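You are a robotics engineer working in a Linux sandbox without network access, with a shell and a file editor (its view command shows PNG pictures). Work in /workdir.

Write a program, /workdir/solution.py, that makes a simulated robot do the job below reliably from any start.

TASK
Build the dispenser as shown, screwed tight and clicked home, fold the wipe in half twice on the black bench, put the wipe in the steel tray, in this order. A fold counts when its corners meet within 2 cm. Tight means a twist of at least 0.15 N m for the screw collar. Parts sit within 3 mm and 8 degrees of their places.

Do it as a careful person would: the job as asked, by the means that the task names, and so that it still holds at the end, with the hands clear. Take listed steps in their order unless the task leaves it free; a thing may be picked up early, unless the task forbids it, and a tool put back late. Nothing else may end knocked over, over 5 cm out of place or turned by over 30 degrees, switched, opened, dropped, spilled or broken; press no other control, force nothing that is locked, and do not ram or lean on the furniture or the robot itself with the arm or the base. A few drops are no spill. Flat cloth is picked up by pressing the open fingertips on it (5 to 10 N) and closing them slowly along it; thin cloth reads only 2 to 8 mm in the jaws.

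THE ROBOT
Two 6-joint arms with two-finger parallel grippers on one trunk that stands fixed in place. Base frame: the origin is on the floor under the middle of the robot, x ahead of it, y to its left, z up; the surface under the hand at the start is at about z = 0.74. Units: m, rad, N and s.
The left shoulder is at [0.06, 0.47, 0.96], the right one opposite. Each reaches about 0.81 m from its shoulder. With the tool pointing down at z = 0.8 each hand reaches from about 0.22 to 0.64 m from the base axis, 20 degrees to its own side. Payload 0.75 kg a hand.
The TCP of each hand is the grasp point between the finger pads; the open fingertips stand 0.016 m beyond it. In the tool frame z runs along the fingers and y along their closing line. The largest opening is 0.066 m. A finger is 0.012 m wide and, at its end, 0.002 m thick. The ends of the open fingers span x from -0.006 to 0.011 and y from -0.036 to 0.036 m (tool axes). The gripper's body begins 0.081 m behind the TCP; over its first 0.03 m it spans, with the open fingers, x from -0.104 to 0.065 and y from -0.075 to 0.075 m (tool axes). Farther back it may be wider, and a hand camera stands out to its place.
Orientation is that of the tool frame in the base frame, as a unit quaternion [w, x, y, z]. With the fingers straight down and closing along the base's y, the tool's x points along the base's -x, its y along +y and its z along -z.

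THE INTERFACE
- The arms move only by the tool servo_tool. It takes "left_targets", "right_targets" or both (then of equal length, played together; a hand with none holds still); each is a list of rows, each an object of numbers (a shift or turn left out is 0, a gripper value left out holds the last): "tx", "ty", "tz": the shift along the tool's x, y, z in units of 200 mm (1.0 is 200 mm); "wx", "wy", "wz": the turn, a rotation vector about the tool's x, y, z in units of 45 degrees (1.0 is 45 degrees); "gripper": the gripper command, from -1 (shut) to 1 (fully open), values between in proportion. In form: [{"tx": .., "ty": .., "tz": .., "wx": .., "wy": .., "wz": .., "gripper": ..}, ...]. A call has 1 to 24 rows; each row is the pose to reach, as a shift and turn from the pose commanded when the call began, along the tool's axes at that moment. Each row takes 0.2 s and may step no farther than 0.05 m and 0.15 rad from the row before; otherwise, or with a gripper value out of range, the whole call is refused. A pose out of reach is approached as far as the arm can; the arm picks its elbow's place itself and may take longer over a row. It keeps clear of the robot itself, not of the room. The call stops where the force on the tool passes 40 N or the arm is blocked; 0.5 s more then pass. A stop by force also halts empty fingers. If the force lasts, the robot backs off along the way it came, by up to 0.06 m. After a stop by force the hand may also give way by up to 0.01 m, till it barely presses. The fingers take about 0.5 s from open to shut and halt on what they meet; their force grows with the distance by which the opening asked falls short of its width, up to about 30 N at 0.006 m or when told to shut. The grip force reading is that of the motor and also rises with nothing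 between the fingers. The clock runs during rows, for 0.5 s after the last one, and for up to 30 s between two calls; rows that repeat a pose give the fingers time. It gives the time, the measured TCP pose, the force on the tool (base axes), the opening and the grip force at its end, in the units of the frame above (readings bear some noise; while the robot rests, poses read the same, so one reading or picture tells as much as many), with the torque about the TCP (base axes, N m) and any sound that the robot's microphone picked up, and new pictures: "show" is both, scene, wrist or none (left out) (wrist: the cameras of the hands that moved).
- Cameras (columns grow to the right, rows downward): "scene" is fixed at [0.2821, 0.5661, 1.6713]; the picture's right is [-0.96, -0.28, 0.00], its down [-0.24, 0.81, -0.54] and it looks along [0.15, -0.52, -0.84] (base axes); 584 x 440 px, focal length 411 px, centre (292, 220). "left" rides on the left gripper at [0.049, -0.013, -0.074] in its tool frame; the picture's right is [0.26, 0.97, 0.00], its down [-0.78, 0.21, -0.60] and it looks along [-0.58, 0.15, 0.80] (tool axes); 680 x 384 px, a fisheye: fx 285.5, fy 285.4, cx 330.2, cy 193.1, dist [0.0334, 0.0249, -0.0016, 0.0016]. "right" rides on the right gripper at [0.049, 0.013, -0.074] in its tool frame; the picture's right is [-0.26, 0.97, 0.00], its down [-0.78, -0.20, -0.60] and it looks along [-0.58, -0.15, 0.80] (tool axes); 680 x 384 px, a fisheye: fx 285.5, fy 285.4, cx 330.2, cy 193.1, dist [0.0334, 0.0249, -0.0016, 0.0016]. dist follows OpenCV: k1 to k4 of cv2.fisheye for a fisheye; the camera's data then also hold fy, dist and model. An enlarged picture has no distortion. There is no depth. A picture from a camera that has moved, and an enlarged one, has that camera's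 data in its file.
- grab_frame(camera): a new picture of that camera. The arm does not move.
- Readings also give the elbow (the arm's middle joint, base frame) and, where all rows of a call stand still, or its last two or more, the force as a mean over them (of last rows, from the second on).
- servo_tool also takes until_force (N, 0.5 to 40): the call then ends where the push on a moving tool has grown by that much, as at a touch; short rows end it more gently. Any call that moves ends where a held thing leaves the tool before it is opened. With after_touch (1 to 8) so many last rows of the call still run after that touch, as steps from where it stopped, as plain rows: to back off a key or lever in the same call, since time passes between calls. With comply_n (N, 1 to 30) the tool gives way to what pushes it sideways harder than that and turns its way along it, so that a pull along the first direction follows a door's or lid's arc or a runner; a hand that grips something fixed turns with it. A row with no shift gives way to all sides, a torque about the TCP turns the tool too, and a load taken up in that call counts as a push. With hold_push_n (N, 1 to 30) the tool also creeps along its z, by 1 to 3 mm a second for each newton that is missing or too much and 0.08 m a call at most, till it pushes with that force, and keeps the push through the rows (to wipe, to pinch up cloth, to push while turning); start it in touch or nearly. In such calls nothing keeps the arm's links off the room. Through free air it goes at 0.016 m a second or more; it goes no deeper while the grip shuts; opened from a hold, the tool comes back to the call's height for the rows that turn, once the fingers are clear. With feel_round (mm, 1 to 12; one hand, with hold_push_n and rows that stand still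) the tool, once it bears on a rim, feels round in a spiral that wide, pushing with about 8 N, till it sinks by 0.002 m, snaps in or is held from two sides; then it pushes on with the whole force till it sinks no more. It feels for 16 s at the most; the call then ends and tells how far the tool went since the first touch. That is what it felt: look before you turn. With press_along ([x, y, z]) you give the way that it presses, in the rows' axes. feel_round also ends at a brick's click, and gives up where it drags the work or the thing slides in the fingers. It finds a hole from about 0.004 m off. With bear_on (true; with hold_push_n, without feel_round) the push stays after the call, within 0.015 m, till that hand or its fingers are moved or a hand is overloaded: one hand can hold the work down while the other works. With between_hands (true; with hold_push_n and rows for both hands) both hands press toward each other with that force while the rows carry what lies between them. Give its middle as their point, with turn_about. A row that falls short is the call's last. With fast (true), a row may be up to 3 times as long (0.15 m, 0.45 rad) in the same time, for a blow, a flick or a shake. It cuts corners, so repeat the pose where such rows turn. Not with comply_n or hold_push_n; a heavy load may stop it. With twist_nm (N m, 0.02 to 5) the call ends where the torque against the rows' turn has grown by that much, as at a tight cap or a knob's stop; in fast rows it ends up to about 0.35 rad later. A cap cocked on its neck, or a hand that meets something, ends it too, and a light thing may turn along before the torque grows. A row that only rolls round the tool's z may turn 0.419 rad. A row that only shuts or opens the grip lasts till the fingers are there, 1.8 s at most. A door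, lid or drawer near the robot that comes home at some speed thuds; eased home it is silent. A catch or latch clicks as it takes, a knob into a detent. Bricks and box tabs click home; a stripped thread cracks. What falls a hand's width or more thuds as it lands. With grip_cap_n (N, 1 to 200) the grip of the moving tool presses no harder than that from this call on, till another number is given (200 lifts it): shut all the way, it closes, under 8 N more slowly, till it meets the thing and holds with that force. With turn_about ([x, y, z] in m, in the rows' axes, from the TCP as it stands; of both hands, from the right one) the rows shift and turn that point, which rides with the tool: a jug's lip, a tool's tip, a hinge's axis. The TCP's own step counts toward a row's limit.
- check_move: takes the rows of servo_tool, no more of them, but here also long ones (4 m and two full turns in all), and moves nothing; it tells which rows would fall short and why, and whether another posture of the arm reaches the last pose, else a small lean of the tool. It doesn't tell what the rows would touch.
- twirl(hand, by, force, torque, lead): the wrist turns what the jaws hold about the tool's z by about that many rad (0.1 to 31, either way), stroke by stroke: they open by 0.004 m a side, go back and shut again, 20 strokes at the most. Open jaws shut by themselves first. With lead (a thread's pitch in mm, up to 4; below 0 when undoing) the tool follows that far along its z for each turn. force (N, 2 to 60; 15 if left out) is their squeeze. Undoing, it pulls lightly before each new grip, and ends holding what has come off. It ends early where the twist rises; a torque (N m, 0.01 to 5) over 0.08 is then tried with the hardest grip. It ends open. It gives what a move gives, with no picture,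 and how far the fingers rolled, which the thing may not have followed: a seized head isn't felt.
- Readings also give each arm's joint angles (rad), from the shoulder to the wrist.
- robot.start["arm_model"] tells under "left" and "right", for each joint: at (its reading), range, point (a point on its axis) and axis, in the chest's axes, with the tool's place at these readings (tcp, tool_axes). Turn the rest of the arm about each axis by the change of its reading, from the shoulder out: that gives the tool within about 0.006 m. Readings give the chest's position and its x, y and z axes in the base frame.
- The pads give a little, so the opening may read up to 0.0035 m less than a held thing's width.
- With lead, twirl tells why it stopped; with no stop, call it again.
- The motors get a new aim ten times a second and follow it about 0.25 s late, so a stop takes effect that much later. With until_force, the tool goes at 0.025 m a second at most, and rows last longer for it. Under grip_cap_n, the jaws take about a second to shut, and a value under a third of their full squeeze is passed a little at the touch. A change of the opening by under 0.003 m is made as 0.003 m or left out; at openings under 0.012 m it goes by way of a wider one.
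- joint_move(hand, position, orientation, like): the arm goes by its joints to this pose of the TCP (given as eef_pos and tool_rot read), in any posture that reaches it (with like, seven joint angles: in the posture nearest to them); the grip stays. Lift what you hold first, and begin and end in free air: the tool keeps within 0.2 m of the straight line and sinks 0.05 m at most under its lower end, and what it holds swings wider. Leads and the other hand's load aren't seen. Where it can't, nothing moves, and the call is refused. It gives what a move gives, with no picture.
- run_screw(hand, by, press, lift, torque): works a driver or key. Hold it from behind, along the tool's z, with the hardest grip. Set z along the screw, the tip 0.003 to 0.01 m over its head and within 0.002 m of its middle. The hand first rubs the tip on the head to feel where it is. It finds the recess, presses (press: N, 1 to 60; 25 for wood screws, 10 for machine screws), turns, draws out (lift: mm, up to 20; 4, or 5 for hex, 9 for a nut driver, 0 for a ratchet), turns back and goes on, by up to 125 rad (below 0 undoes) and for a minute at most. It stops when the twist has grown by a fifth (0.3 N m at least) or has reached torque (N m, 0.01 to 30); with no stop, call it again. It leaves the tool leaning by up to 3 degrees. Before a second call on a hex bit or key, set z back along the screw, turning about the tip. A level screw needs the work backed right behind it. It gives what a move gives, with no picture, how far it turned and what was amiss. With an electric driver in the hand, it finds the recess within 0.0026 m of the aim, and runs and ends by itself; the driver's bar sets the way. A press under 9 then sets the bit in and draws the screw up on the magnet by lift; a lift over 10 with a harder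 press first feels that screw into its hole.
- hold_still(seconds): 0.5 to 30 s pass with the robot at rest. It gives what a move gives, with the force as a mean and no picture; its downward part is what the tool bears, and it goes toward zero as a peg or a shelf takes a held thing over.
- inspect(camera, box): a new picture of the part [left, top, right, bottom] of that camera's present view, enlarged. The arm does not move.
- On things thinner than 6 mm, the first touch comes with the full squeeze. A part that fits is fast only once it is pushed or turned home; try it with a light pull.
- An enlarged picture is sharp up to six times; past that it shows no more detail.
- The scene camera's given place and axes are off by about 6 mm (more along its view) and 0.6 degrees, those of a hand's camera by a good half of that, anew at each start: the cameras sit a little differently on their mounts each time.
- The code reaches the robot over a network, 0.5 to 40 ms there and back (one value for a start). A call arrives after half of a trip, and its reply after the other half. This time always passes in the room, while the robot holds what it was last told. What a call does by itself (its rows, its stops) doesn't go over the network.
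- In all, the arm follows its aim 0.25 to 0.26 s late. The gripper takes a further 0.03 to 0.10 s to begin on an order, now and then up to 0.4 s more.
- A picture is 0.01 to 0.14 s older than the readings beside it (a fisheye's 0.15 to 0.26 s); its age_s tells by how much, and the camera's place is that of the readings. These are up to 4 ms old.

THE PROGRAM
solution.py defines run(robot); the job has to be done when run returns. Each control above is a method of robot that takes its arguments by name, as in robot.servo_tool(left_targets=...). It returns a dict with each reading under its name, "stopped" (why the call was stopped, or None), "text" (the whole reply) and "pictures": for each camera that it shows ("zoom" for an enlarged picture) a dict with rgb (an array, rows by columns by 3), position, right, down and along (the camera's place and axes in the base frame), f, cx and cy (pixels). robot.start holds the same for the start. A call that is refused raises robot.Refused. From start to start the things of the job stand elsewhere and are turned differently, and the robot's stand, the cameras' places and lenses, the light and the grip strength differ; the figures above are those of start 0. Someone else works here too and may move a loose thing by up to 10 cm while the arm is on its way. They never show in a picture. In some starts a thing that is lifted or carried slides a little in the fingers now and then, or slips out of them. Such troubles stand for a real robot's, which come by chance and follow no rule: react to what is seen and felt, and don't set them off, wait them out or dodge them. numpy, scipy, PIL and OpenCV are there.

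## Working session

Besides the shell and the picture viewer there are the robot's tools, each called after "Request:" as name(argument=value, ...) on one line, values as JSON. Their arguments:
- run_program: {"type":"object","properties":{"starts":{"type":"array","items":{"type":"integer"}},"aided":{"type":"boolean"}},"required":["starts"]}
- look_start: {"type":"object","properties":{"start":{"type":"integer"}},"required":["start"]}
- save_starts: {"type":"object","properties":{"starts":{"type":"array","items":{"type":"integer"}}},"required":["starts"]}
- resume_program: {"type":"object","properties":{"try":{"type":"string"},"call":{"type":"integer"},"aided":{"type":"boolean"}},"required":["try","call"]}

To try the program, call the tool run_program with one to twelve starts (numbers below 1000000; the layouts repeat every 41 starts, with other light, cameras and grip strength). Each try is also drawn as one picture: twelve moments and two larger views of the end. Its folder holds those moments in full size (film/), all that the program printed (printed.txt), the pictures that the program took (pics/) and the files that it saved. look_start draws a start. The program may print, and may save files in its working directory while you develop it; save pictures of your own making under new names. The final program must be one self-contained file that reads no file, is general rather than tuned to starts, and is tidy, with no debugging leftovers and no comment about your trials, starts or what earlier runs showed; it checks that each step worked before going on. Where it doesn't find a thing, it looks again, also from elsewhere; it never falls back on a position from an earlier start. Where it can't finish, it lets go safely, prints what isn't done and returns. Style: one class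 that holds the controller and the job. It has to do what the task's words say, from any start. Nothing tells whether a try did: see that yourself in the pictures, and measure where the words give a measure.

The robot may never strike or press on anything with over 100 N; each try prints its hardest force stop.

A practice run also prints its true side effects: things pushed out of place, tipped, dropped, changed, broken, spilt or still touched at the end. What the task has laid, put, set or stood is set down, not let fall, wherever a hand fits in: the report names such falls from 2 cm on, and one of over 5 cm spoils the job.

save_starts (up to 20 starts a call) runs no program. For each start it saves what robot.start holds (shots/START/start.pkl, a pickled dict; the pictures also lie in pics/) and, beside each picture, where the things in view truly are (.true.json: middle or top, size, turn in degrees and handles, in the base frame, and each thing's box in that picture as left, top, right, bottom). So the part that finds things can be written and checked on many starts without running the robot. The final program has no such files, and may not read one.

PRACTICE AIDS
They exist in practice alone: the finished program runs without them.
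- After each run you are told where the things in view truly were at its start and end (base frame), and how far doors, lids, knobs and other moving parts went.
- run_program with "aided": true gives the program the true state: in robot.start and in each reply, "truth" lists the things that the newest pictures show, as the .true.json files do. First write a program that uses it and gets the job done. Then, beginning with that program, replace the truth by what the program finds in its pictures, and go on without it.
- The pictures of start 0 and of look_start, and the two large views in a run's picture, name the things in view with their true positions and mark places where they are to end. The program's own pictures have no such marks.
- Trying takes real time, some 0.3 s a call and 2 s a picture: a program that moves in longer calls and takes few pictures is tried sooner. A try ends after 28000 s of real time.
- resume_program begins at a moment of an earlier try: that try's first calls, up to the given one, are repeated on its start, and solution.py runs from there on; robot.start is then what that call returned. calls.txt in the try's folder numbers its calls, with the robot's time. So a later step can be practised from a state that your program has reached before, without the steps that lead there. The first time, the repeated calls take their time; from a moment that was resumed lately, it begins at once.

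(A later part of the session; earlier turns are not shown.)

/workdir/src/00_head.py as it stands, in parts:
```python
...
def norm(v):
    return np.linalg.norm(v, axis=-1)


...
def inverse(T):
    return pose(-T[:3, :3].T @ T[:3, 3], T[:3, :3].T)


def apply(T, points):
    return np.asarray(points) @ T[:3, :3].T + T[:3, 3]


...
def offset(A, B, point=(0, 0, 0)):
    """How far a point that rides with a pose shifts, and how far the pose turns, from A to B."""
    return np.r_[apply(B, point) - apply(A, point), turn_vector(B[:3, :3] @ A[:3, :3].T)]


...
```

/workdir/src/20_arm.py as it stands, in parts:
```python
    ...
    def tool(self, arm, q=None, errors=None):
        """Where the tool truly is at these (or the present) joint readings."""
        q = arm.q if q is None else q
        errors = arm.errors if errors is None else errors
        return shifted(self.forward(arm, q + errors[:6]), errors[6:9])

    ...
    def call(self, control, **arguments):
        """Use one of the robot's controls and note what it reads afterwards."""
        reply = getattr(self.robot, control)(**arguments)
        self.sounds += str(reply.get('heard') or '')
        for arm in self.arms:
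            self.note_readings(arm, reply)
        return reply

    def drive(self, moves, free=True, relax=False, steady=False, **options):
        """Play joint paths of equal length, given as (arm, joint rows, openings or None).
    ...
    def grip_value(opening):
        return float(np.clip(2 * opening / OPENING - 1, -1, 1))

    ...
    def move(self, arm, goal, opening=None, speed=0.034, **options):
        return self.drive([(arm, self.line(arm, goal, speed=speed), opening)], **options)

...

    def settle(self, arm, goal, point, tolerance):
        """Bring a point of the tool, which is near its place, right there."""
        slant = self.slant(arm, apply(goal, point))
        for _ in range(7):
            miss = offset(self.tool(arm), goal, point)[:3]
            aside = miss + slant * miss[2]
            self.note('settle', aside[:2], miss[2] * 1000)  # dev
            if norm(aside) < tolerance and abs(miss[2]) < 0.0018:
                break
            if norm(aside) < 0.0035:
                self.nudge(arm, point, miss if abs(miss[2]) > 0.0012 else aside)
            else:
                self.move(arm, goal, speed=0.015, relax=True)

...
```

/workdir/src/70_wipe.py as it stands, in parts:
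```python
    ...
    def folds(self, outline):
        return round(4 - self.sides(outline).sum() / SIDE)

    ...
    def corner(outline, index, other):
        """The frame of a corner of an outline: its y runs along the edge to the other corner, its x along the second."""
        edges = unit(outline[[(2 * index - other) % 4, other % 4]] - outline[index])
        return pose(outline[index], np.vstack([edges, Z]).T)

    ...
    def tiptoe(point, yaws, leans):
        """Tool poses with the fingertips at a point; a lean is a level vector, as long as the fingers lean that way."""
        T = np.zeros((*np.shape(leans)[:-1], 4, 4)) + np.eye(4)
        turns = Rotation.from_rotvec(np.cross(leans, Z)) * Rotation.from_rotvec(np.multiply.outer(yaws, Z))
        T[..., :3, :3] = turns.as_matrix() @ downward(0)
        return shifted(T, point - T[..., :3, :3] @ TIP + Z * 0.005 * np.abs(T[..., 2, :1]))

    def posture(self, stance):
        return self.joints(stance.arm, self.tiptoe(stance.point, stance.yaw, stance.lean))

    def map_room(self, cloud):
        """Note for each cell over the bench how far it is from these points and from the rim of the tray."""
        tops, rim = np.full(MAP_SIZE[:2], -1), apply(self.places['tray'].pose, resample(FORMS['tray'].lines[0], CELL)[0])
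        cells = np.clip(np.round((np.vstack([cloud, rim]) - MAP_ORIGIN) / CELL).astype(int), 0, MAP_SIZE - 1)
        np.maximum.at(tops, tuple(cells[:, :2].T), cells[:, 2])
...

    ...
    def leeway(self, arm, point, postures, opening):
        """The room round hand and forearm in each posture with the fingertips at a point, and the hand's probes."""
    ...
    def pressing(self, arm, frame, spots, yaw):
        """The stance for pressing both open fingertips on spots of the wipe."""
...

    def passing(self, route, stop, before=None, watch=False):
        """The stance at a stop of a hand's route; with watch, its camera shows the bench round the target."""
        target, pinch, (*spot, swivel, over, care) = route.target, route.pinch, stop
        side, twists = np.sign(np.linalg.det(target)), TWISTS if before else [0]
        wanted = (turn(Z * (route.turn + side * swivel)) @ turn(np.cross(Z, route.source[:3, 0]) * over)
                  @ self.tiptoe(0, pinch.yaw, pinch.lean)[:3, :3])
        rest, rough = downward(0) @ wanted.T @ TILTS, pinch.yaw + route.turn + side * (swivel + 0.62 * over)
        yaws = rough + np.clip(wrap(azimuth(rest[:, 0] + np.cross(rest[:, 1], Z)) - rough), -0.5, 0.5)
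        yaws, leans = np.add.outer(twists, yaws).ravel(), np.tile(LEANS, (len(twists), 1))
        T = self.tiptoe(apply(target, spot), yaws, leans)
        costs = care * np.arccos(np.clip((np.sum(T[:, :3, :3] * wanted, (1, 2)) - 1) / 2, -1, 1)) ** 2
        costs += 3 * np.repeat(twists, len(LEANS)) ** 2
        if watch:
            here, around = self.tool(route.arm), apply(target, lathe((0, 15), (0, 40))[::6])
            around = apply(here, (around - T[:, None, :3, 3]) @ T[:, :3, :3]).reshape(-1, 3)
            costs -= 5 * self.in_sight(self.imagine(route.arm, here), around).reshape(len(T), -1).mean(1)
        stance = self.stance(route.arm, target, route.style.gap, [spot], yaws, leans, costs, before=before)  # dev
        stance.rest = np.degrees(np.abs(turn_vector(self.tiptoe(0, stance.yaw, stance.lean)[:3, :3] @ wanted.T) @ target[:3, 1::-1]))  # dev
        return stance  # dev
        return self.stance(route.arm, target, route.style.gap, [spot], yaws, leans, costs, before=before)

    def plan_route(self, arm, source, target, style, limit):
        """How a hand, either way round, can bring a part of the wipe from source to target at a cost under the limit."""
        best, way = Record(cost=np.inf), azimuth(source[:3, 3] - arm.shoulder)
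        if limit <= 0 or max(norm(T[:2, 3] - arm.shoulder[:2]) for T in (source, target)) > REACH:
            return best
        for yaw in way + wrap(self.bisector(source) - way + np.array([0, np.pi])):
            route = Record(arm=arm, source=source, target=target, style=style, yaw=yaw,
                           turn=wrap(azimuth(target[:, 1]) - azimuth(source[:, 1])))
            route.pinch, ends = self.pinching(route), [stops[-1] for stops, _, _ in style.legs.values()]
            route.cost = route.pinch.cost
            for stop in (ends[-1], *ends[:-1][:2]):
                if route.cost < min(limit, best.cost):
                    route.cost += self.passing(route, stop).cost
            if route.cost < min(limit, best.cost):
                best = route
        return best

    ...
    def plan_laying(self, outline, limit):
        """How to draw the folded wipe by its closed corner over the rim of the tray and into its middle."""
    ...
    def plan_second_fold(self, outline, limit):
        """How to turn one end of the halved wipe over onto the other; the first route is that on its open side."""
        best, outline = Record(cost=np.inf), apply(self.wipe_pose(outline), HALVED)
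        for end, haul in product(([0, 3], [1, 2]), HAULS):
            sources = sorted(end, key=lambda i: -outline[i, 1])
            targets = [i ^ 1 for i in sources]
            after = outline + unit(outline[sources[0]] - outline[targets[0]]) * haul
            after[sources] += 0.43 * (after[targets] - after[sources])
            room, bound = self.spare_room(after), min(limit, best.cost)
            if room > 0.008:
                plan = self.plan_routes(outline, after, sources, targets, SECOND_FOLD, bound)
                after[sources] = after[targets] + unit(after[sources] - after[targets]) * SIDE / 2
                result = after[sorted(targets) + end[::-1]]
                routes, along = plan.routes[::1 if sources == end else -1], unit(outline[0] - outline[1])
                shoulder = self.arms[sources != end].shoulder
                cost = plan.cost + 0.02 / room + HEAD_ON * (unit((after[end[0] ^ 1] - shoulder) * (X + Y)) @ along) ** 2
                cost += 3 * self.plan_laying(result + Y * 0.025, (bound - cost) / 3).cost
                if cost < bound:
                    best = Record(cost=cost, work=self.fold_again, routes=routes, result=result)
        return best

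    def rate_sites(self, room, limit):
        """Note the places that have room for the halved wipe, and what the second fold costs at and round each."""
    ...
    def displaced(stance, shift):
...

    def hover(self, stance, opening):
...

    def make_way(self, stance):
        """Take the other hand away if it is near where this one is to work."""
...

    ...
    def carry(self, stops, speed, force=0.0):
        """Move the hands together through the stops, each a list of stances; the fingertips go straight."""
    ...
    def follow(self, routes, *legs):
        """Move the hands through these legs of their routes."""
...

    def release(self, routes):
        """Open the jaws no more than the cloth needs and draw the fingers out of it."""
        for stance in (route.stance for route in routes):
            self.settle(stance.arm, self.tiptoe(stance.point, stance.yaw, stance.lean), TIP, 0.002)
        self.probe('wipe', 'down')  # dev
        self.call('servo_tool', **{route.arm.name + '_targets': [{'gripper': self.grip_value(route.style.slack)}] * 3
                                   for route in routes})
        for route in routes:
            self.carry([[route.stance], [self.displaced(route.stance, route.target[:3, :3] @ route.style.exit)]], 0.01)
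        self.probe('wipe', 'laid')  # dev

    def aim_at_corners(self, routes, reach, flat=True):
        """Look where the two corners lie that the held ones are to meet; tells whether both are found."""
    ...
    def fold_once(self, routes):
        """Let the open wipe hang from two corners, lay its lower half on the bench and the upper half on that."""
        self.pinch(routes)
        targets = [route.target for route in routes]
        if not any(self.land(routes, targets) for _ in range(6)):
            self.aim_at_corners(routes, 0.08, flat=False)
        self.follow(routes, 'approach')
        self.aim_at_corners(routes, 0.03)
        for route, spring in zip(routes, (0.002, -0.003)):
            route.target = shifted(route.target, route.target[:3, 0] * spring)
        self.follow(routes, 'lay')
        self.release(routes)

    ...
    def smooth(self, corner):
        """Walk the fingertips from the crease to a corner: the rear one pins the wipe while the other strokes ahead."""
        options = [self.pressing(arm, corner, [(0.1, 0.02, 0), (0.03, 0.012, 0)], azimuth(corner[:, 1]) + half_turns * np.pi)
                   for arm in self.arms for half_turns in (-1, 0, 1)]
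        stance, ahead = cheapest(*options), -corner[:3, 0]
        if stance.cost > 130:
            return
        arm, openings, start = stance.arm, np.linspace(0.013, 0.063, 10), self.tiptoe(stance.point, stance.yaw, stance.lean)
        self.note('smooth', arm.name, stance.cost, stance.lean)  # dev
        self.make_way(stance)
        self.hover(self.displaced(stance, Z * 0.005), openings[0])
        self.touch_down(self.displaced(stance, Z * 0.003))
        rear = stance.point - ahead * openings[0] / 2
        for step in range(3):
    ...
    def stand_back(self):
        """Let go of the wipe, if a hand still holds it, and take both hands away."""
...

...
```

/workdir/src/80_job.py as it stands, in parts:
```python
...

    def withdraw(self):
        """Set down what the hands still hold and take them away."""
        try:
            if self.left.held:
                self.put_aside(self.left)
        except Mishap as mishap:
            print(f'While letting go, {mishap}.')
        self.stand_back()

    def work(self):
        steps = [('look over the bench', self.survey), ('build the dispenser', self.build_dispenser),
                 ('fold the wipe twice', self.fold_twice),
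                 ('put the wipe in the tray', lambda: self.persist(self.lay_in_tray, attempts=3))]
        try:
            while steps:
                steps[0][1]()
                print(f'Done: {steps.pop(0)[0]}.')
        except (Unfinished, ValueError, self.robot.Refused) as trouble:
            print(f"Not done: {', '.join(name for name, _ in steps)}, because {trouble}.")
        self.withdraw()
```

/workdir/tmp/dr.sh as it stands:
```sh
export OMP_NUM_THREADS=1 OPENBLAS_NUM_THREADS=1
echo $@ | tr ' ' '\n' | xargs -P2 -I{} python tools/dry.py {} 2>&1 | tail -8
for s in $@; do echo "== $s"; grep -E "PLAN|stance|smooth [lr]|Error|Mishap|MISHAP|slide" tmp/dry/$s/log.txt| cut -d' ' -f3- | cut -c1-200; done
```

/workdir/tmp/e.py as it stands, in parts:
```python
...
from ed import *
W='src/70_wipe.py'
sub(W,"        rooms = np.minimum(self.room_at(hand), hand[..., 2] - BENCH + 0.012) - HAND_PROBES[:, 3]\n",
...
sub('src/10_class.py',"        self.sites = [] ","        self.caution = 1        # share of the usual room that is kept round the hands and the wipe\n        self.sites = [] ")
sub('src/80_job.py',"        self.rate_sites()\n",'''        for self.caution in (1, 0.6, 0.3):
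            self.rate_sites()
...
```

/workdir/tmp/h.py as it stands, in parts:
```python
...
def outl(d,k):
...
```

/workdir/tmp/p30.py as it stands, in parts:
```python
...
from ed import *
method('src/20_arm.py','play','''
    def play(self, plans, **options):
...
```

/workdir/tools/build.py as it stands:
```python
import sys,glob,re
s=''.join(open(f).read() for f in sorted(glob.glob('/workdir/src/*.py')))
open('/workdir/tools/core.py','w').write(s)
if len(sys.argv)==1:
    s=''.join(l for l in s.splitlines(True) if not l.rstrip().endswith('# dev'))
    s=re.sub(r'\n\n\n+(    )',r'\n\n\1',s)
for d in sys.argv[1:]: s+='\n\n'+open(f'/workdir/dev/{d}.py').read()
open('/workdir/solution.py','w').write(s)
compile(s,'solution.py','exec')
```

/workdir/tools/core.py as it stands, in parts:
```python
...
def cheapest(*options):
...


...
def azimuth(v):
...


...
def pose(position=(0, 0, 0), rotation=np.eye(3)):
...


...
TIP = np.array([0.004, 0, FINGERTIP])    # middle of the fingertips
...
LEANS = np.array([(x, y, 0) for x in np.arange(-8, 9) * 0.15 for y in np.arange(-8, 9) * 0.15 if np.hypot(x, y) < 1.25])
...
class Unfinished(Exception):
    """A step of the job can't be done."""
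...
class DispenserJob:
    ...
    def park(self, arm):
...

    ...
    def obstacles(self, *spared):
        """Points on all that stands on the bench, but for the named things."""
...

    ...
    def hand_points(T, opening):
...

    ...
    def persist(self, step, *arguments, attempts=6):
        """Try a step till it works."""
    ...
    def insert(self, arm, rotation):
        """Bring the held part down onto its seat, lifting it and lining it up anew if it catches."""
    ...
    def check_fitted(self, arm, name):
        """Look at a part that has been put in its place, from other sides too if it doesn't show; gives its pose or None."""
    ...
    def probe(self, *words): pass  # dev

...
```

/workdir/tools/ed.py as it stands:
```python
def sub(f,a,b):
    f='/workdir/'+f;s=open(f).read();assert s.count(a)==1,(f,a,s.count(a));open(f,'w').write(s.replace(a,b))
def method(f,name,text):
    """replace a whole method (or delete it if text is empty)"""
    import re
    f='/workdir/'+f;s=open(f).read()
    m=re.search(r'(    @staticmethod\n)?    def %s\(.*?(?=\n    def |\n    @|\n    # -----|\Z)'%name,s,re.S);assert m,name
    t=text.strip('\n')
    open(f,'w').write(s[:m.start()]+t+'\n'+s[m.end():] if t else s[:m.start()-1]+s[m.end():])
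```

```bash
cd /workdir && for f in src/*; do cp $f tmp/$(basename $f .py)_043.py; done; python - <<'E'
import sys; sys.path.insert(0,'tools')
from ed import *
W='src/70_wipe.py'
sub(W,"""    def passing(self, route, stop, before=None, watch=False):""","""    def smoothing(self, corner):
        \"\"\"The stance for smoothing the folded wipe along its open side up to this corner.\"\"\"
        return cheapest(*[self.pressing(arm, corner, [(0.1, 0.02, 0), (0.03, 0.012, 0)], azimuth(corner[:, 1]) + turns * np.pi)
                          for arm in self.arms for turns in (-1, 0, 1)])

    def passing(self, route, stop, before=None, watch=False):""")
sub(W,"""        options = [self.pressing(arm, corner, [(0.1, 0.02, 0), (0.03, 0.012, 0)], azimuth(corner[:, 1]) + half_turns * np.pi)
                   for arm in self.arms for half_turns in (-1, 0, 1)]
        stance, ahead = cheapest(*options), -corner[:3, 0]
""","""        stance, ahead = self.smoothing(corner), -corner[:3, 0]
""")
E
python tools/build.py util cloth_util spy2 full1
cat > tmp/k.py <<'E'
from h import *
d=sys.argv[1];j=ld(d,'cover');j.map_room(j.obstacles('tray'));t=time.time();j.rate_sites(0.015,80);print(d,j.places['nest'].pose[:3,3],len(j.sites),sum(s.cost<1e9 for s in j.sites),time.time()-t)
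for s in j.sites[:22]:
    if s.cost>1e9:break
    p=j.plan_second_fold(s.outline,80);r=p.routes[0];st=j.passing(r,r.style.legs['lay'][0][-1]);e=j.displaced(st,r.target[:3,:3]@r.style.exit)
    print('%.0f'%s.cost,'room %.0f'%(s.room*1000),s.outline[:2,:2].ravel(),'%.0f'%p.cost,[(x.arm.name[0],round(x.cost,1)) for x in p.routes],p.result[0,:2],'yaw %.0f'%np.degrees(st.yaw),'smooth %.0f'%j.smoothing(r.target).cost,'exit %.0f'%(1000*j.leeway(r.arm,e.point,j.posture(e)[None],0.02)[0][0]))
E
export OMP_NUM_THREADS=1 OPENBLAS_NUM_THREADS=1; (python tmp/k.py 043_start25 > tmp/k1.txt & python tmp/k.py 042_start95 > tmp/k2.txt; wait); cat tmp/k1.txt tmp/k2.txt | sed 's/np.float64//g'
```

```text
043_start25 [0.464 0.148 0.74 ] 900 135 30.001983880996704
28 room 52 [ 0.571  0.076  0.309 -0.076] 25 [('l', (9.6)), ('r', (7.1))] [0.454 0.008] yaw 106 smooth 1 exit -13
28 room 76 [ 0.626 -0.001  0.334 -0.079] 26 [('l', (10.2)), ('r', (7.4))] [ 0.496 -0.036] yaw 105 smooth 1 exit -18
29 room 40 [ 0.666  0.019  0.374 -0.059] 26 [('l', (10.2)), ('r', (7.2))] [ 0.536 -0.016] yaw -75 smooth 100 exit 9
29 room 40 [ 0.666 -0.001  0.374 -0.079] 26 [('l', (10.4)), ('r', (7.6))] [ 0.536 -0.036] yaw -75 smooth 1 exit 21
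29 room 59 [ 0.646  0.019  0.354 -0.059] 27 [('l', (10.3)), ('r', (7.6))] [ 0.516 -0.016] yaw -87 smooth 1 exit 10
29 room 56 [ 0.606  0.019  0.314 -0.059] 27 [('l', (9.9)), ('r', (7.4))] [ 0.476 -0.016] yaw 105 smooth 1 exit -18
29 room 69 [ 0.591  0.076  0.329 -0.076] 27 [('l', (11.5)), ('r', (7.4))] [0.474 0.008] yaw 105 smooth 1 exit -13
29 room 56 [ 0.606 -0.001  0.314 -0.079] 27 [('l', (9.9)), ('r', (8.0))] [ 0.476 -0.036] yaw 105 smooth 1 exit -11
29 room 34 [ 0.631  0.076  0.369 -0.076] 27 [('l', (11.2)), ('r', (8.7))] [0.514 0.008] yaw -60 smooth 2 exit -13
29 room 52 [ 0.571  0.056  0.309 -0.096] 26 [('l', (10.1)), ('r', (7.7))] [ 0.454 -0.012] yaw 106 smooth 1 exit 2
29 room 60 [ 0.646 -0.001  0.354 -0.079] 27 [('l', (11.0)), ('r', (7.7))] [ 0.516 -0.036] yaw -75 smooth 1 exit 20
30 room 42 [ 0.571  0.096  0.309 -0.056] 27 [('l', (10.5)), ('r', (7.3))] [0.454 0.028] yaw 108 smooth 1 exit -13
30 room 56 [ 0.606 -0.021  0.314 -0.099] 27 [('l', (10.3)), ('r', (8.2))] [ 0.476 -0.056] yaw 105 smooth 0 exit -4
30 room 72 [ 0.591  0.056  0.329 -0.096] 27 [('l', (11.7)), ('r', (8.2))] [ 0.474 -0.012] yaw 103 smooth 1 exit -13
30 room 30 [ 0.631  0.096  0.369 -0.056] 27 [('l', (11.4)), ('r', (8.6))] [0.514 0.028] yaw -60 smooth 2 exit -18
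31 room 20 [ 0.686  0.019  0.394 -0.059] 27 [('l', (10.7)), ('r', (7.8))] [ 0.556 -0.016] yaw -75 smooth 132 exit 11
31 room 35 [ 0.666  0.039  0.374 -0.039] 29 [('l', (11.5)), ('r', (7.5))] [0.536 0.004] yaw -75 smooth 2 exit 3
31 room 18 [ 0.651  0.076  0.389 -0.076] 27 [('l', (11.0)), ('r', (9.5))] [0.534 0.008] yaw -62 smooth 2 exit -2
31 room 76 [ 0.626 -0.021  0.334 -0.099] 28 [('l', (10.2)), ('r', (9.7))] [ 0.496 -0.056] yaw 105 smooth 1 exit -8
31 room 21 [ 0.686 -0.001  0.394 -0.079] 27 [('l', (11.3)), ('r', (7.8))] [ 0.556 -0.036] yaw -75 smooth 112 exit 14
31 room 50 [ 0.611  0.096  0.349 -0.056] 29 [('l', (13.0)), ('r', (8.1))] [0.494 0.028] yaw -60 smooth 1 exit -13
31 room 51 [ 0.591  0.096  0.329 -0.056] 29 [('l', (12.9)), ('r', (7.6))] [0.474 0.028] yaw 107 smooth 1 exit -4
042_start95 [0.561 0.141 0.74 ] 466 39 10.928093910217285
32 room 22 [ 0.686 -0.001  0.394 -0.079] 28 [('l', (8.8)), ('r', (8.1))] [ 0.556 -0.036] yaw -75 smooth 114 exit -13
32 room 22 [ 0.686  0.019  0.394 -0.059] 29 [('l', (8.8)), ('r', (7.9))] [ 0.556 -0.016] yaw -75 smooth 136 exit -11
33 room 19 [ 0.666  0.019  0.374 -0.059] 29 [('l', (7.7)), ('r', (7.8))] [ 0.536 -0.016] yaw -75 smooth 2 exit -8
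33 room 19 [ 0.666 -0.001  0.374 -0.079] 28 [('l', (8.2)), ('r', (7.6))] [ 0.536 -0.036] yaw -75 smooth 1 exit 0
34 room 19 [ 0.666 -0.021  0.374 -0.099] 28 [('l', (8.9)), ('r', (7.6))] [ 0.536 -0.056] yaw -75 smooth 1 exit 4
34 room 30 [ 0.651  0.076  0.389 -0.076] 28 [('l', (8.6)), ('r', (9.5))] [0.534 0.008] yaw -75 smooth 2 exit -18
34 room 29 [ 0.686  0.039  0.394 -0.039] 31 [('l', (10.4)), ('r', (7.6))] [0.556 0.004] yaw -75 smooth 167 exit -18
34 room 19 [ 0.666  0.039  0.374 -0.039] 31 [('l', (9.5)), ('r', (7.5))] [0.536 0.004] yaw -75 smooth 2 exit -18
36 room 27 [ 0.651  0.096  0.389 -0.056] 30 [('l', (9.6)), ('r', (9.4))] [0.534 0.028] yaw 103 smooth 2 exit -8
37 room 30 [ 0.686  0.059  0.394 -0.019] 33 [('l', (11.5)), ('r', (7.9))] [0.556 0.024] yaw 105 smooth 217 exit -18
37 room 19 [ 0.666  0.059  0.374 -0.019] 34 [('l', (11.2)), ('r', (7.8))] [0.536 0.024] yaw 105 smooth 2 exit -8
40 room 30 [0.686 0.079 0.394 0.001] 36 [('l', (13.0)), ('r', (8.2))] [0.556 0.044] yaw 103 smooth 218 exit -18
41 room 19 [0.666 0.079 0.374 0.001] 37 [('l', (12.6)), ('r', (7.6))] [0.536 0.044] yaw 103 smooth 170 exit -9
42 room 35 [ 0.712 -0.04   0.409 -0.04 ] 37 [('l', (12.2)), ('r', (9.2))] [ 0.577 -0.04 ] yaw -90 smooth 1 exit -13
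43 room 34 [ 0.692 -0.06   0.389 -0.06 ] 38 [('l', (12.3)), ('r', (9.2))] [ 0.556 -0.06 ] yaw -90 smooth 1 exit 5
45 room 18 [0.686 0.099 0.394 0.021] 39 [('l', (14.6)), ('r', (8.6))] [0.556 0.064] yaw -75 smooth 218 exit -18
48 room 34 [ 0.692 -0.04   0.389 -0.04 ] 44 [('l', (12.5)), ('r', (14.3))] [ 0.556 -0.04 ] yaw -90 smooth 1 exit -4
51 room 35 [ 0.712 -0.02   0.409 -0.02 ] 46 [('l', (13.4)), ('r', (16.2))] [ 0.577 -0.02 ] yaw -90 smooth 100 exit -13
52 room 22 [ 0.706 -0.099  0.414 -0.021] 46 [('l', (16.9)), ('r', (6.9))] [ 0.576 -0.064] yaw 75 smooth 1 exit -18
53 room 22 [ 0.706 -0.079  0.414 -0.001] 47 [('l', (17.9)), ('r', (6.9))] [ 0.576 -0.044] yaw 75 smooth 1 exit -18
54 room 34 [0.692 0.06  0.389 0.06 ] 44 [('l', (13.8)), ('r', (8.1))] [0.556 0.06 ] yaw 89 smooth 147 exit -11
55 room 22 [ 0.706 -0.059  0.414  0.019] 49 [('l', (19.3)), ('r', (5.9))] [ 0.576 -0.024] yaw 75 smooth 1 exit -8
```

```bash
cd /workdir && for d in runs/04[23]_start*; do echo -n "${d:5} "; for p in bottle pump collar sleeve dish cover; do echo -n "$(ls $d | grep -c ${p}_caught) "; done; echo; done; awk '/plan cover/{p=1} p' runs/043_start37/log.txt | grep -vE "settle|lower" | head -90 | cut -c1-200 | cut -d' ' -f3-
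```

```text
042_start20 0 0 0 0 0 0 
042_start21 0 0 0 1 0 0 
042_start22 0 0 0 0 0 0 
042_start23 0 0 2 0 0 2 
042_start24 0 0 0 1 0 0 
042_start25 0 0 0 0 0 0 
042_start26 0 0 1 0 0 3 
042_start27 0 0 1 0 0 12 
042_start28 0 0 1 0 3 6 
042_start29 0 0 6 0 0 9 
042_start30 0 0 0 0 0 2 
042_start95 0 0 0 0 0 0 
043_start20 0 0 0 0 0 1 
043_start23 0 0 0 0 0 2 
043_start25 0 0 0 0 2 7 
043_start27 0 0 1 0 0 4 
043_start31 0 0 0 1 0 0 
043_start32 0 0 0 0 0 0 
043_start33 0 0 0 0 0 2 
043_start34 0 0 2 0 1 10 
043_start35 0 0 0 2 0 9 
043_start36 0 0 1 0 0 7 
043_start37 0 0 6 0 0 31 
043_start38 0 0 0 0 0 2 
plan cover 1.4226 0.0000 [-0.459  0.974  1.015  0.011  1.193  1.004] [-0.415  0.406  1.565  0.011  1.21   1.123]
sight cover sup 1.00 n 144 [-0.3  0.3 -0.3 -0.   0.1 21.2] at [0.557 0.225 0.747]
gripped 0.0529 [ 0.2  0.2 -1.6 -1.6 -0.4  2.1]
sight dish sup 0.91 n 428 [ 0.2  0.  -0.1 -0.3  1.6  0.5] at [0.471 0.291 0.878]
held cover sup 0.98 n 127 [ -0.1  -0.4   0.2   7.5  10.8 -21.7] at [0.436 0.255 0.907]
entered -0.7225 [ 0.5 -0.4  0. ] [ 2.1 -0.7  0. ] 4.4000
TRUTH cover caught bottle [0.465 0.296 0.787] 0 -91.0000 (pump [ 0. -1. 27.] 0 -40.0000) (cover [  2.  -2. 105.] 1 50.0000) #12
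sight dish sup 0.91 n 429 [ 0.1 -0.1  0.  -0.5  1.3  4.6] at [0.471 0.291 0.878]
held cover sup 1.00 n 131 [  0.   -0.   -0.    5.   -0.1 -10.6] at [0.434 0.254 0.908]
entered -0.2755 [ 0.1 -0.4  0. ] [ 1.7 -0.2  0. ] 5.4000
TRUTH cover caught bottle [0.465 0.296 0.787] 0 -91.0000 (pump [ 1. -1. 27.] 0 -40.0000) (cover [  2.  -2. 105.] 1 57.0000) #13
sight dish sup 0.92 n 462 [ 0.2 -0.1  0.2 -0.5  1.1  6.8] at [0.471 0.291 0.878]
held cover sup 1.00 n 128 [-0.   0.   0.1  4.   0.4  5. ] at [0.437 0.253 0.906]
entered -0.1633 [0.1 0.2 0. ] [ 1.8 -0.   0. ] 3.7000
TRUTH cover caught bottle [0.466 0.296 0.787] 0 -91.0000 (pump [ 0. -1. 27.] 0 -40.0000) (cover [  1.  -3. 105.] 0 44.0000) #14
sight dish sup 0.91 n 455 [  0.5  -0.1  -0.   -0.5   1.  -13.8] at [0.472 0.291 0.878]
held cover sup 0.99 n 131 [ 0.  -0.  -0.   2.5 -0.3  6.5] at [0.438 0.253 0.908]
entered 0.5942 [-0.3  0.   0. ] [ 0.3 -0.5  0. ] 4.3000
TRUTH cover caught bottle [0.466 0.296 0.787] 0 -91.0000 (pump [ 0. -1. 27.] 0 -40.0000) (cover [  0.  -2. 104.] 2 47.0000) #15
sight dish sup 0.90 n 420 [0.  0.1 0.  0.2 0.7 2.2] at [0.472 0.291 0.878]
held cover sup 1.00 n 123 [-0.  -0.1 -0.  45.6 -2.6 28.3] at [0.437 0.254 0.908]
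entered 0.0972 [-0.1 -0.1  0. ] [0.9 0.  0. ] 3.6000
TRUTH cover caught bottle [0.466 0.295 0.787] 0 -91.0000 (pump [ 0.  0. 27.] 0 -40.0000) (cover [ -1.  -1. 104.] 0 57.0000) #16
sight dish sup 0.92 n 477 [ 0.1 -0.3 -0.2 -0.7  0.9  5.4] at [0.472 0.291 0.878]
held cover sup 1.00 n 117 [ 0.  -0.2 -2.2  6.3  5.1 13.1] at [0.435 0.254 0.905]
entered -0.3870 [ 0.4 -0.5  0. ] [ 1.3 -0.7  0. ] 4.7000
TRUTH cover caught bottle [0.466 0.296 0.787] 0 -91.0000 (pump [ 1. -1. 28.] 0 -40.0000) (cover [  2.  -3. 105.] 1 42.0000) #17
sight dish sup 0.92 n 477 [ 0.  -0.  -0.1 -0.4  0.4  7.3] at [0.472 0.291 0.878]
held cover sup 1.00 n 118 [ 0.  -0.  -0.   2.1  0.8 21.1] at [0.436 0.253 0.908]
entered 0.0214 [-0.   0.7  0. ] [0.7 0.1 0. ] 2.1000
TRUTH cover caught bottle [0.465 0.295 0.787] 0 -91.0000 (pump [ 1.  0. 27.] 0 -40.0000) (cover [  1.   0. 104.] 0 42.0000) #18
sight dish sup 0.90 n 427 [ -0.2  -0.1  -0.    0.    0.2 -13.7] at [0.472 0.29  0.878]
held cover sup 0.98 n 118 [-0.  -0.  -0.1 -4.1 -2.5 -8.5] at [0.437 0.254 0.906]
entered -0.1020 [-0.4  0.2  0. ] [0.3 0.4 0. ] 3.4000
TRUTH cover caught bottle [0.466 0.295 0.787] 0 -91.0000 (pump [ 0.  0. 27.] 0 -40.0000) (cover [ -1.  -2. 105.] 0 53.0000) #19
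sight dish sup 0.91 n 470 [ 0.1  0.2 -0.  -0.3  0.2 24.3] at [0.472 0.291 0.878]
held cover sup 1.00 n 118 [ 0.   0.   0.1  3.6  2.  15.3] at [0.438 0.253 0.91 ]
entered -0.2813 [ 0.9 -0.4  0. ] [1.5 0.2 0. ] 2.0000
TRUTH cover caught bottle [0.466 0.295 0.787] 0 -91.0000 (pump [ 0.  0. 27.] 0 -40.0000) (cover [  3.  -1. 105.] 1 44.0000) #20
sight dish sup 0.91 n 477 [  0.2  -0.3  -0.   -0.4   0.2 -11.1] at [0.472 0.29  0.878]
held cover sup 1.00 n 116 [ 0.  -0.1 -3.2 11.  -4.4  5.9] at [0.435 0.254 0.904]
entered -0.0823 [ 0.1 -0.5  0. ] [ 2.8 -1.8  0. ] 4.8000
TRUTH cover caught bottle [0.467 0.295 0.787] 1 -90.0000 (pump [ 1. -1. 28.] 1 -39.0000) (cover [  0.  -2. 105.] 1 39.0000) #21
sight dish sup 0.89 n 452 [-0.1 -0.7  0.  -0.1  0.3 -3.9] at [0.472 0.29  0.878]
held cover sup 1.00 n 116 [-0.   0.   0.  20.7  1.5 -6.1] at [0.439 0.252 0.907]
entered -0.1876 [ 0.4 -0.5  0. ] [ 1.3 -0.6  0. ] 1.2000
TRUTH cover caught bottle [0.466 0.294 0.787] 0 -90.0000 (pump [ 1.  0. 27.] 0 -39.0000) (cover [  2.  -3. 105.] 0 53.0000) #22
sight dish sup 0.91 n 475 [ 0.4 -0.4 -0.2 -0.5  0.1  9.1] at [0.472 0.289 0.878]
held cover sup 1.00 n 116 [  0.    0.    0.1  17.3  -0.3 -18.1] at [0.437 0.252 0.908]
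entered -0.0932 [-0.1  0.6  0. ] [-0.2 -0.4  0. ] 2.0000
TRUTH cover caught bottle [0.466 0.294 0.787] 0 -90.0000 (pump [ 0.  0. 28.] 0 -39.0000) (cover [  1.   0. 104.] 1 45.0000) #23
sight dish sup 0.92 n 477 [ -0.   -0.2  -0.1  -0.2  -0.2 -19. ] at [0.472 0.289 0.878]
held cover sup 1.00 n 115 [ -0.   -0.   -0.   -1.2  -0.4 -12.3] at [0.436 0.253 0.908]
entered -0.0332 [ 0.5 -0.4  0. ] [ 0.9 -0.5  0. ] -0.7000
TRUTH cover caught bottle [0.466 0.294 0.787] 0 -90.0000 (pump [ 1.  0. 27.] 0 -39.0000) (cover [ -1.  -3. 105.] 0 38.0000) #24
sight dish sup 0.90 n 471 [-0.2  0.1  0.1 -0.3 -0.1  2.9] at [0.472 0.289 0.878]
held cover sup 1.00 n 117 [ 0.   0.   0.   7.5  1.7 -7.8] at [0.437 0.252 0.908]
entered 0.1255 [-0.5 -0.4  0. ] [-0.5 -0.5  0. ] 2.1000
TRUTH cover caught bottle [0.466 0.294 0.787] 0 -90.0000 (pump [ 1.  0. 27.] 0 -39.0000) (cover [  2.  -2. 105.] 0 51.0000) #25
sight dish sup 0.90 n 457 [ 0.3 -0.2  0.  -0.3  0.2 -7. ] at [0.473 0.289 0.878]
held cover sup 1.00 n 117 [-0.  -0.   0.   7.9 -0.5 -7.5] at [0.437 0.254 0.908]
entered -3.0229 [-0.4  0.3  0. ] [ 5.3 -2.1  0. ] 6.4000
TRUTH cover caught bottle [0.467 0.293 0.788] 3 -90.0000 (pump [ 2. -1. 28.] 3 -39.0000) (cover [  3.  -1. 103.] 2 47.0000) #26
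sight dish sup 0.92 n 445 [ -0.7   0.4   0.2   0.1   0.5 -15.2] at [0.472 0.289 0.878]
held cover sup 1.00 n 117 [-0.  -0.1 -2.9 -9.9  0.   9.8] at [0.436 0.252 0.905]
entered 0.1015 [-0.5  0.4  0. ] [ 1.4 -0.6  0. ] 2.4000
TRUTH cover caught bottle [0.466 0.294 0.787] 0 -90.0000 (pump [ 0.  0. 27.] 0 -39.0000) (cover [  0.  -4. 105.] 0 38.0000) #27
sight dish sup 0.90 n 471 [  0.4  -0.2  -0.1  -0.3   0.1 -10.2] at [0.472 0.289 0.878]
held cover sup 1.00 n 117 [ 0.   0.   0.  11.   2.  -1.8] at [0.437 0.252 0.906]
entered -0.4337 [ 0.3 -0.5  0. ] [ 0.7 -0.6  0. ] 2.5000
TRUTH cover caught bottle [0.466 0.294 0.787] 0 -90.0000 (pump [ 0.  0. 27.] 0 -39.0000) (cover [  3.   0. 105.] 1 49.0000) #28
sight dish sup 0.89 n 460 [-0.2 -0.1 -0.1  0.   0.4  9.9] at [0.472 0.289 0.878]
held cover sup 1.00 n 117 [-0.   0.   0.   6.   0.6  0.4] at [0.436 0.253 0.909]
entered -0.3365 [ 0.4 -0.2  0. ] [3.3 0.1 0. ] 3.3000
TRUTH cover caught bottle [0.466 0.294 0.787] 0 -90.0000 (pump [ 0.  0. 27.] 0 -39.0000) (cover [  1.  -1. 105.] 1 49.0000) #29
sight dish sup 0.92 n 442 [ 0.3 -0.1  0.1 -0.2  0.3  8.6] at [0.472 0.289 0.878]
held cover sup 1.00 n 118 [ -0.    0.    0.   15.5  -3.4 -12.7] at [0.437 0.252 0.907]
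entered -0.2264 [-0.1 -0.3  0. ] [0.7 0.1 0. ] 2.4000
TRUTH cover caught bottle [0.466 0.294 0.787] 0 -90.0000 (pump [ 1.  0. 27.] 0 -39.0000) (cover [  2.  -4. 105.] 0 38.0000) #30
sight dish sup 0.90 n 449 [  0.2   0.   -0.1   0.    0.1 -10.7] at [0.472 0.289 0.878]
held cover sup 1.00 n 116 [  0.    0.   -0.    4.6   0.3 -25.3] at [0.439 0.253 0.908]
entered -0.1867 [ 0.4 -0.2  0. ] [ 0.9 -1.4  0. ] 3.6000
TRUTH cover caught bottle [0.466 0.294 0.787] 0 -90.0000 (pump [ 1. -1. 28.] 0 -39.0000) (cover [  1.   0. 105.] 1 48.0000) #31
held cover sup 1.00 n 116 [ -0.    0.1   0.1  -3.2  -2.8 -16.6] at [0.411 0.459 0.78 ]
MISHAP the cover would not go on
plan cover 0.8185 0.0000 [-0.034  0.442  2.105  0.011  0.635  1.786] [-0.412  0.411  1.557  0.011  1.214  0.602]
sight cover sup 1.00 n 144 [-0.5 -1.  -0.1  0.1  0.1 -2.2] at [0.41  0.458 0.747]
gripped 0.0531 [ 0.7 -0.2  0.6  0.8  7.1  0.2]
sight dish sup 0.93 n 329 [-0.1  0.1 -0.   0.3 -0.9 -9.6] at [0.472 0.289 0.878]
held cover sup 1.00 n 132 [ -0.9   1.2  -0.   17.6   4.1 -12.5] at [0.472 0.257 0.905]
```

```bash
cd /workdir && python - <<'E'
import sys; sys.path.insert(0,'tools')
from ed import *
W='src/70_wipe.py'
sub(W,"""                cost += 3 * self.plan_laying(result + Y * 0.025, (bound - cost) / 3).cost
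""","""                if cost < bound:
                    cost += min(self.smoothing(routes[0].target).cost / 5, 30)
                cost += 3 * self.plan_laying(result + Y * 0.025, (bound - cost) / 3).cost
""")
sub(W,"""    def plan_route(self, arm, source, target, style, limit):""","""    def leaving(self, route):
        \"\"\"The stance with the fingers drawn out of the wipe; they lean another way only where room is short.\"\"\"
        last, style = route.stance, route.style
        spot = apply(inverse(route.target), last.point) + style.exit
        return self.stance(route.arm, route.target, np.inf, [spot], last.yaw, last.lean + LEANS / 2, 10 * norm(LEANS) ** 2,
                           style.slack, last)

    def plan_route(self, arm, source, target, style, limit):""")
method(W,'release','''    def release(self, routes):
        """Stop pulling, open the jaws no more than the cloth needs and draw the fingers out of it."""
        for stance in (route.stance for route in routes):
            self.settle(stance.arm, self.tiptoe(stance.point, stance.yaw, stance.lean), TIP, 0.002, free=False)
        self.probe('wipe', 'down')  # dev
        self.drive([(route.arm, [route.arm.q], None) for route in routes], free=False)
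        self.call('servo_tool', **{route.arm.name + '_targets': [{'gripper': self.grip_value(route.style.slack)}] * 3
                                   for route in routes})
        for route in routes:
            self.carry([[route.stance], [self.leaving(route)]], 0.01)
        self.probe('wipe', 'laid')  # dev
''')
sub(W,"zip(routes, (0.002, -0.003))","zip(routes, (0.002, -0.0055))")
A='src/20_arm.py'
sub(A,"def settle(self, arm, goal, point, tolerance):","def settle(self, arm, goal, point, tolerance, free=True):")
sub(A,"for _ in range(7):\n            miss = offset(self.tool(arm), goal","for _ in range(7 if free else 4):\n            miss = offset(self.tool(arm), goal")
sub(A,"self.move(arm, goal, speed=0.015, relax=True)","self.move(arm, goal, speed=0.015, relax=True, free=free)")
E
grep -n "def inverse" -A4 src/00_head.py; sed -n '/def release/,/def aim_at/p' src/70_wipe.py; for s in 27 34 36; do awk '/PLAN 2/{p=1} p' runs/043_start$s/log.txt | awk '/stances lay/{p=1} /AT 2 down/{exit} p' | cut -d' ' -f3- | cut -c1-60 | grep settle | tr '\n' ' '; echo; done;  for s in 27 34 36; do awk '/PLAN 1/{p=1} p' runs/043_start$s/log.txt | awk '/stances lay/{p=1} /AT 1 down/{exit} p' | cut -d' ' -f3- | cut -c1-60 | grep settle | tr '\n' ' '; echo; done
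```

```text
76:def inverse(T):
77-    return pose(-T[:3, :3].T @ T[:3, 3], T[:3, :3].T)
78-
79-
80-def apply(T, points):
    def release(self, routes):
        """Stop pulling, open the jaws no more than the cloth needs and draw the fingers out of it."""
        for stance in (route.stance for route in routes):
            self.settle(stance.arm, self.tiptoe(stance.point, stance.yaw, stance.lean), TIP, 0.002, free=False)
        self.probe('wipe', 'down')  # dev
        self.drive([(route.arm, [route.arm.q], None) for route in routes], free=False)
        self.call('servo_tool', **{route.arm.name + '_targets': [{'gripper': self.grip_value(route.style.slack)}] * 3
                                   for route in routes})
        for route in routes:
            self.carry([[route.stance], [self.leaving(route)]], 0.01)
        self.probe('wipe', 'laid')  # dev

    def aim_at_corners(self, routes, reach, flat=True):
settle [-0.7  2.2] -0.7435 settle [-0.9  0.3] -2.3580 settle [-0.5  0.4] -1.1886 settle [ 1.5 -4. ] 0.9655 settle [ 1.9 -3.8] 1.0919 settle [ 3.1 -3.1] 1.4942 settle [ 2.8 -2.5] 1.4865 settle [ 2.3 -1.6] 1.5182 settle [ 2.  -1.1] 1.7384 settle [ 0.9 -1.4] 1.8444 
settle [-0.1  2.4] -2.5183 settle [-1.6  0.5] 0.7944 settle [10.5 -8.5] 6.3872 settle [ 9.6 -9. ] 6.3932 settle [ 9.9 -8.4] 5.6106 settle [ 9.2 -7.2] 4.8452 settle [ 8.4 -7.2] 2.2084 settle [ 7.6 -6.7] 0.9000 settle [ 7.6 -5.6] 0.0077 
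settle [0.8 1. ] -2.6196 settle [-1.1  0.7] -2.8048 settle [-1.2  0.5] -2.8819 settle [-1.1  0.4] -3.0672 settle [-2.1  0.6] -3.5742 settle [-2.3  0.4] -3.6533 settle [-1.5  0.1] -3.4987 settle [ 12.6 -13.1] -1.5542 settle [ 12.5 -12.3] -2.5381 settle [ 12.5 -12. ] -2.4177 settle [ 11.1 -11.3] -1.7309 settle [10.9 -9.9] -2.0550 settle [10.4 -9.2] -1.8860 settle [ 9. -8.] -1.3570 
settle [3.7 4.2] 3.0388 settle [2.6 3.7] 2.7376 settle [4.  2.4] 4.7474 settle [0.8 3.5] 2.4260 settle [1.5 1.3] 5.4358 settle [1.8 0.4] 7.3327 settle [2.3 0.4] 2.3145 settle [-2.5  0.5] 3.9449 settle [-1.4  1.2] 3.5591 settle [-2.4  0.4] 3.3284 settle [-1.   1.7] 2.2514 settle [-1.4  1.2] 1.8278 settle [-1.8  0.7] 1.4148 
settle [0.2 2. ] 2.6009 settle [0.1 0.7] 2.0302 settle [0.1 1.1] 2.0214 settle [1.5 0.3] 1.5334 settle [-1.1  0.3] 2.4252 settle [-1.1  1.1] 2.3243 settle [-0.9  0.8] 1.8242 settle [-1.1  0.3] 0.3213 
settle [1.7 4.3] 1.2171 settle [2.4 3.6] 3.2313 settle [1.7 2.9] 2.3188 settle [1.3 2.3] 3.5058 settle [1.4 2.6] 2.5808 settle [2.3 1.5] 2.0906 settle [1.6 2.3] 0.9450 settle [-1.6 -1.9] 0.4431 settle [-1.6 -1.2] -0.6629 settle [-1.7 -0.5] -2.0431 settle [-1.5 -0.6] -1.1698 
```

```bash
cd /workdir && cp tmp/20_arm_043.py src/20_arm.py && python - <<'E'
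import sys; sys.path.insert(0,'tools')
from ed import *
W='src/70_wipe.py'
sub(W,"""            self.settle(stance.arm, self.tiptoe(stance.point, stance.yaw, stance.lean), TIP, 0.002, free=False)
""","""            goal = self.tiptoe(stance.point, stance.yaw, stance.lean)
            if norm(offset(goal, self.tool(stance.arm), TIP)[:2]) < 0.0075:     # farther off, taut cloth holds the hand back
                self.settle(stance.arm, goal, TIP, 0.002)
""")
J='src/80_job.py'
sub(J,"""    def withdraw(self):""","""    def check_dispenser(self):
        self.stand_back()
        if self.check_fitted(self.left, 'cover') is None:
            raise Unfinished('it is no longer to be seen in its nest')

    def withdraw(self):""")
sub(J,"""self.persist(self.lay_in_tray, attempts=3))]""","""self.persist(self.lay_in_tray, attempts=3)),
                 ('see that the dispenser still stands', self.check_dispenser)]""")
E
python tools/build.py util cloth_util spy2 full1
cat > tmp/l.py <<'E'
from h import *
d=sys.argv[1];j=ld(d,'cover');j.map_room(j.obstacles('tray'));t=time.time();j.rate_sites(0.015,80);o=outl(d,0)
cloud=np.vstack([apply(j.places[n].pose,j.places[n].form.skin) for n in('bottle','collar','dish','cover')]);tree=cKDTree(cloud)
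def drive(moves,**k):
    for arm,path,op in moves:
        print(arm.name[0]+'%.0f'%min(1000*tree.query(j.hand_points(j.tool(arm,q),0.02))[0].min() for q in path),end=' ');arm.q=np.array(path[-1])
    return {'stopped':None}
j.drive=drive;j.probe=lambda *a:None
print(d,j.places['nest'].pose[:2,3],round(time.time()-t))
for k in range(6):
    f=j.folds(o)
    if f==2:break
    for limit in(100,400,900):
        p=(j.plan_first_fold,j.plan_second_fold)[f](o,limit)
        if k<2+3*f:p=cheapest(p,(j.plan_open_slide,j.plan_halved_slide)[f](o,min(limit,p.cost)))
        if p.cost<np.inf:break
    if p.cost==np.inf:print('none');break
    print(' ',p.work.__name__,'%.0f'%p.cost,[r.arm.name[0]+'%.1f'%r.cost for r in p.routes],p.result[:2,:2].ravel(),round(time.time()-t));o=p.result
    if p.work.__name__!='slide':
        print('    ',end='')
        for r in p.routes:r.stance=r.pinch
        j.follow(p.routes,*[l for l in p.routes[0].style.legs if l!='back'])
        for r in p.routes:e=j.leaving(r);print('exit %.2f'%norm(e.lean-r.stance.lean),end=' ');j.carry([[r.stance],[e]],0.01)
        for a in j.arms:a.unsure=False
        if f:s=j.smoothing(p.routes[0].target);print('smooth %.0f'%s.cost,end=' ');j.make_way(s);j.hover(s,0.013)
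        print('park',end=' ');j.park(j.left);j.park(j.right);print()
E
export OMP_NUM_THREADS=1 OPENBLAS_NUM_THREADS=1; echo 043_start25 043_start32 042_start95 043_start20 | tr ' ' '\n' | xargs -P2 -I{} sh -c 'python tmp/l.py {} > tmp/l_{}.txt 2>&1'; cat tmp/l_04*.txt
```

```text
042_start95 [0.561 0.141] 12
  fold_once 72 ['l2.6', 'r0.7'] [ 0.479  0.066  0.401 -0.226] 52
    l110 r281 l19 r278 l18 r241 l18 r241 l31 r246 exit 0.00 l35 exit 0.00 r247 park l38 r268 
  slide 67 ['r0.6', 'r0.6', 'r0.8', 'r1.0'] [ 0.651  0.076  0.389 -0.076] 53
  fold_again 29 ['l8.6', 'r9.5'] [ 0.534  0.008  0.607 -0.117] 53
    l186 r271 l74 r226 l14 r218 exit 0.22 l17 exit 0.07 r219 smooth 2 r241 l26 park l54 r562 
043_start20 [0.57  0.141] 12
  fold_once 71 ['l5.2', 'r0.7'] [ 0.536  0.071  0.384 -0.191] 48
    l78 r273 l24 r286 l19 r272 l14 r255 l31 r244 exit 0.00 l24 exit 0.00 r244 park l26 r264 
  slide 64 ['r0.6', 'r0.7', 'r1.0'] [ 0.651  0.076  0.389 -0.076] 50
  fold_again 29 ['l8.6', 'r9.4'] [ 0.534  0.008  0.607 -0.117] 50
    l194 r274 l80 r227 l21 r220 exit 0.31 l19 exit 0.00 r221 smooth 1 r242 l29 park l63 r566 
043_start25 [0.464 0.148] 33
Traceback (most recent call last):
  File "/workdir/tmp/l.py", line 14, in <module>
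    p=(j.plan_first_fold,j.plan_second_fold)[f](o,limit)
      ~~~~~~~~~~~~~~~~~~~~~~~~~~~~~~~~~~~~~~^^^
IndexError: tuple index out of range
043_start32 [0.472 0.142] 34
  fold_once 60 ['l2.2', 'r0.7'] [ 0.456  0.051  0.304 -0.211] 186
    l54 r270 l42 r304 l30 r290 l19 r270 l21 r262 exit 0.00 l24 exit 0.00 r263 park l24 r282 
  slide 56 ['r0.3', 'r0.4', 'r0.6'] [ 0.571  0.076  0.309 -0.076] 188
  fold_again 26 ['l9.4', 'r7.1'] [ 0.454  0.008  0.527 -0.117] 188
    l153 r278 l88 r222 l13 r220 exit 0.17 l20 exit 0.00 r221 smooth 1 r243 l22 park l35 r542 
```

```bash
cd /workdir && python tools/build.py cache util cloth_util spy2 cloth19 && bash tmp/dr.sh 3 9 2>&1 | grep -E "Error|Done|Not done|Trace" | cut -c1-200; python tools/build.py && wc solution.py && awk '{print length}' solution.py | sort -n | tail -3 && grep -nE "dev|self\.(note|probe|trace|save|seen|planned|show_cloth)\(|truth|start [0-9]|layout|trial" solution.py; python - <<'E'
import ast,re
s=open('solution.py').read();t=ast.parse(s)
names=[n.name for n in ast.walk(t) if isinstance(n,(ast.FunctionDef,ast.ClassDef))]+[x.id for n in t.body if isinstance(n,ast.Assign) for tt in n.targets for x in ast.walk(tt) if isinstance(x,ast.Name)]+[a.asname or a.name for n in t.body if isinstance(n,(ast.Import,ast.ImportFrom)) for a in n.names]
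print('unused',[n for n in names if len(re.findall(r'\b'+n+r'\b',s))<2])
meth={n.name for n in ast.walk(t) if isinstance(n,ast.FunctionDef)};sets=set(re.findall(r'self\.(\w+)(?:, self\.\w+)* [+]?= ',s))|{'left','right'}
print('undefined',set(re.findall(r'self\.(\w+)',s))-meth-sets)
for f in ast.walk(t):
    if isinstance(f,ast.FunctionDef):
        st={x.id for x in ast.walk(f) if isinstance(x,ast.Name) and isinstance(x.ctx,ast.Store)}|{a.arg for a in f.args.args};ld={x.id for x in ast.walk(f) if isinstance(x,ast.Name) and isinstance(x.ctx,ast.Load)}
        if st-ld-{'_','self'}:print(f.name,st-ld-{'_','self'})
E
```

```text
Not done: put the wipe in the tray, see that the dispenser still stands, because the wipe is not in the tray.
Done: look over the bench.
Done: build the dispenser.
Done: fold the wipe twice.
Not done: put the wipe in the tray, see that the dispenser still stands, because the wipe is not in the tray.
  2274  15771 131162 solution.py
144
147
160
304:# What may be wrong with an arm's readings, as standard deviations: joint zeros, place of the shoulder,
786:        spread holds the guess's standard deviations along and about the given axes. The result tells which
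unused ['__init__', 'on_plane']
undefined set()
```

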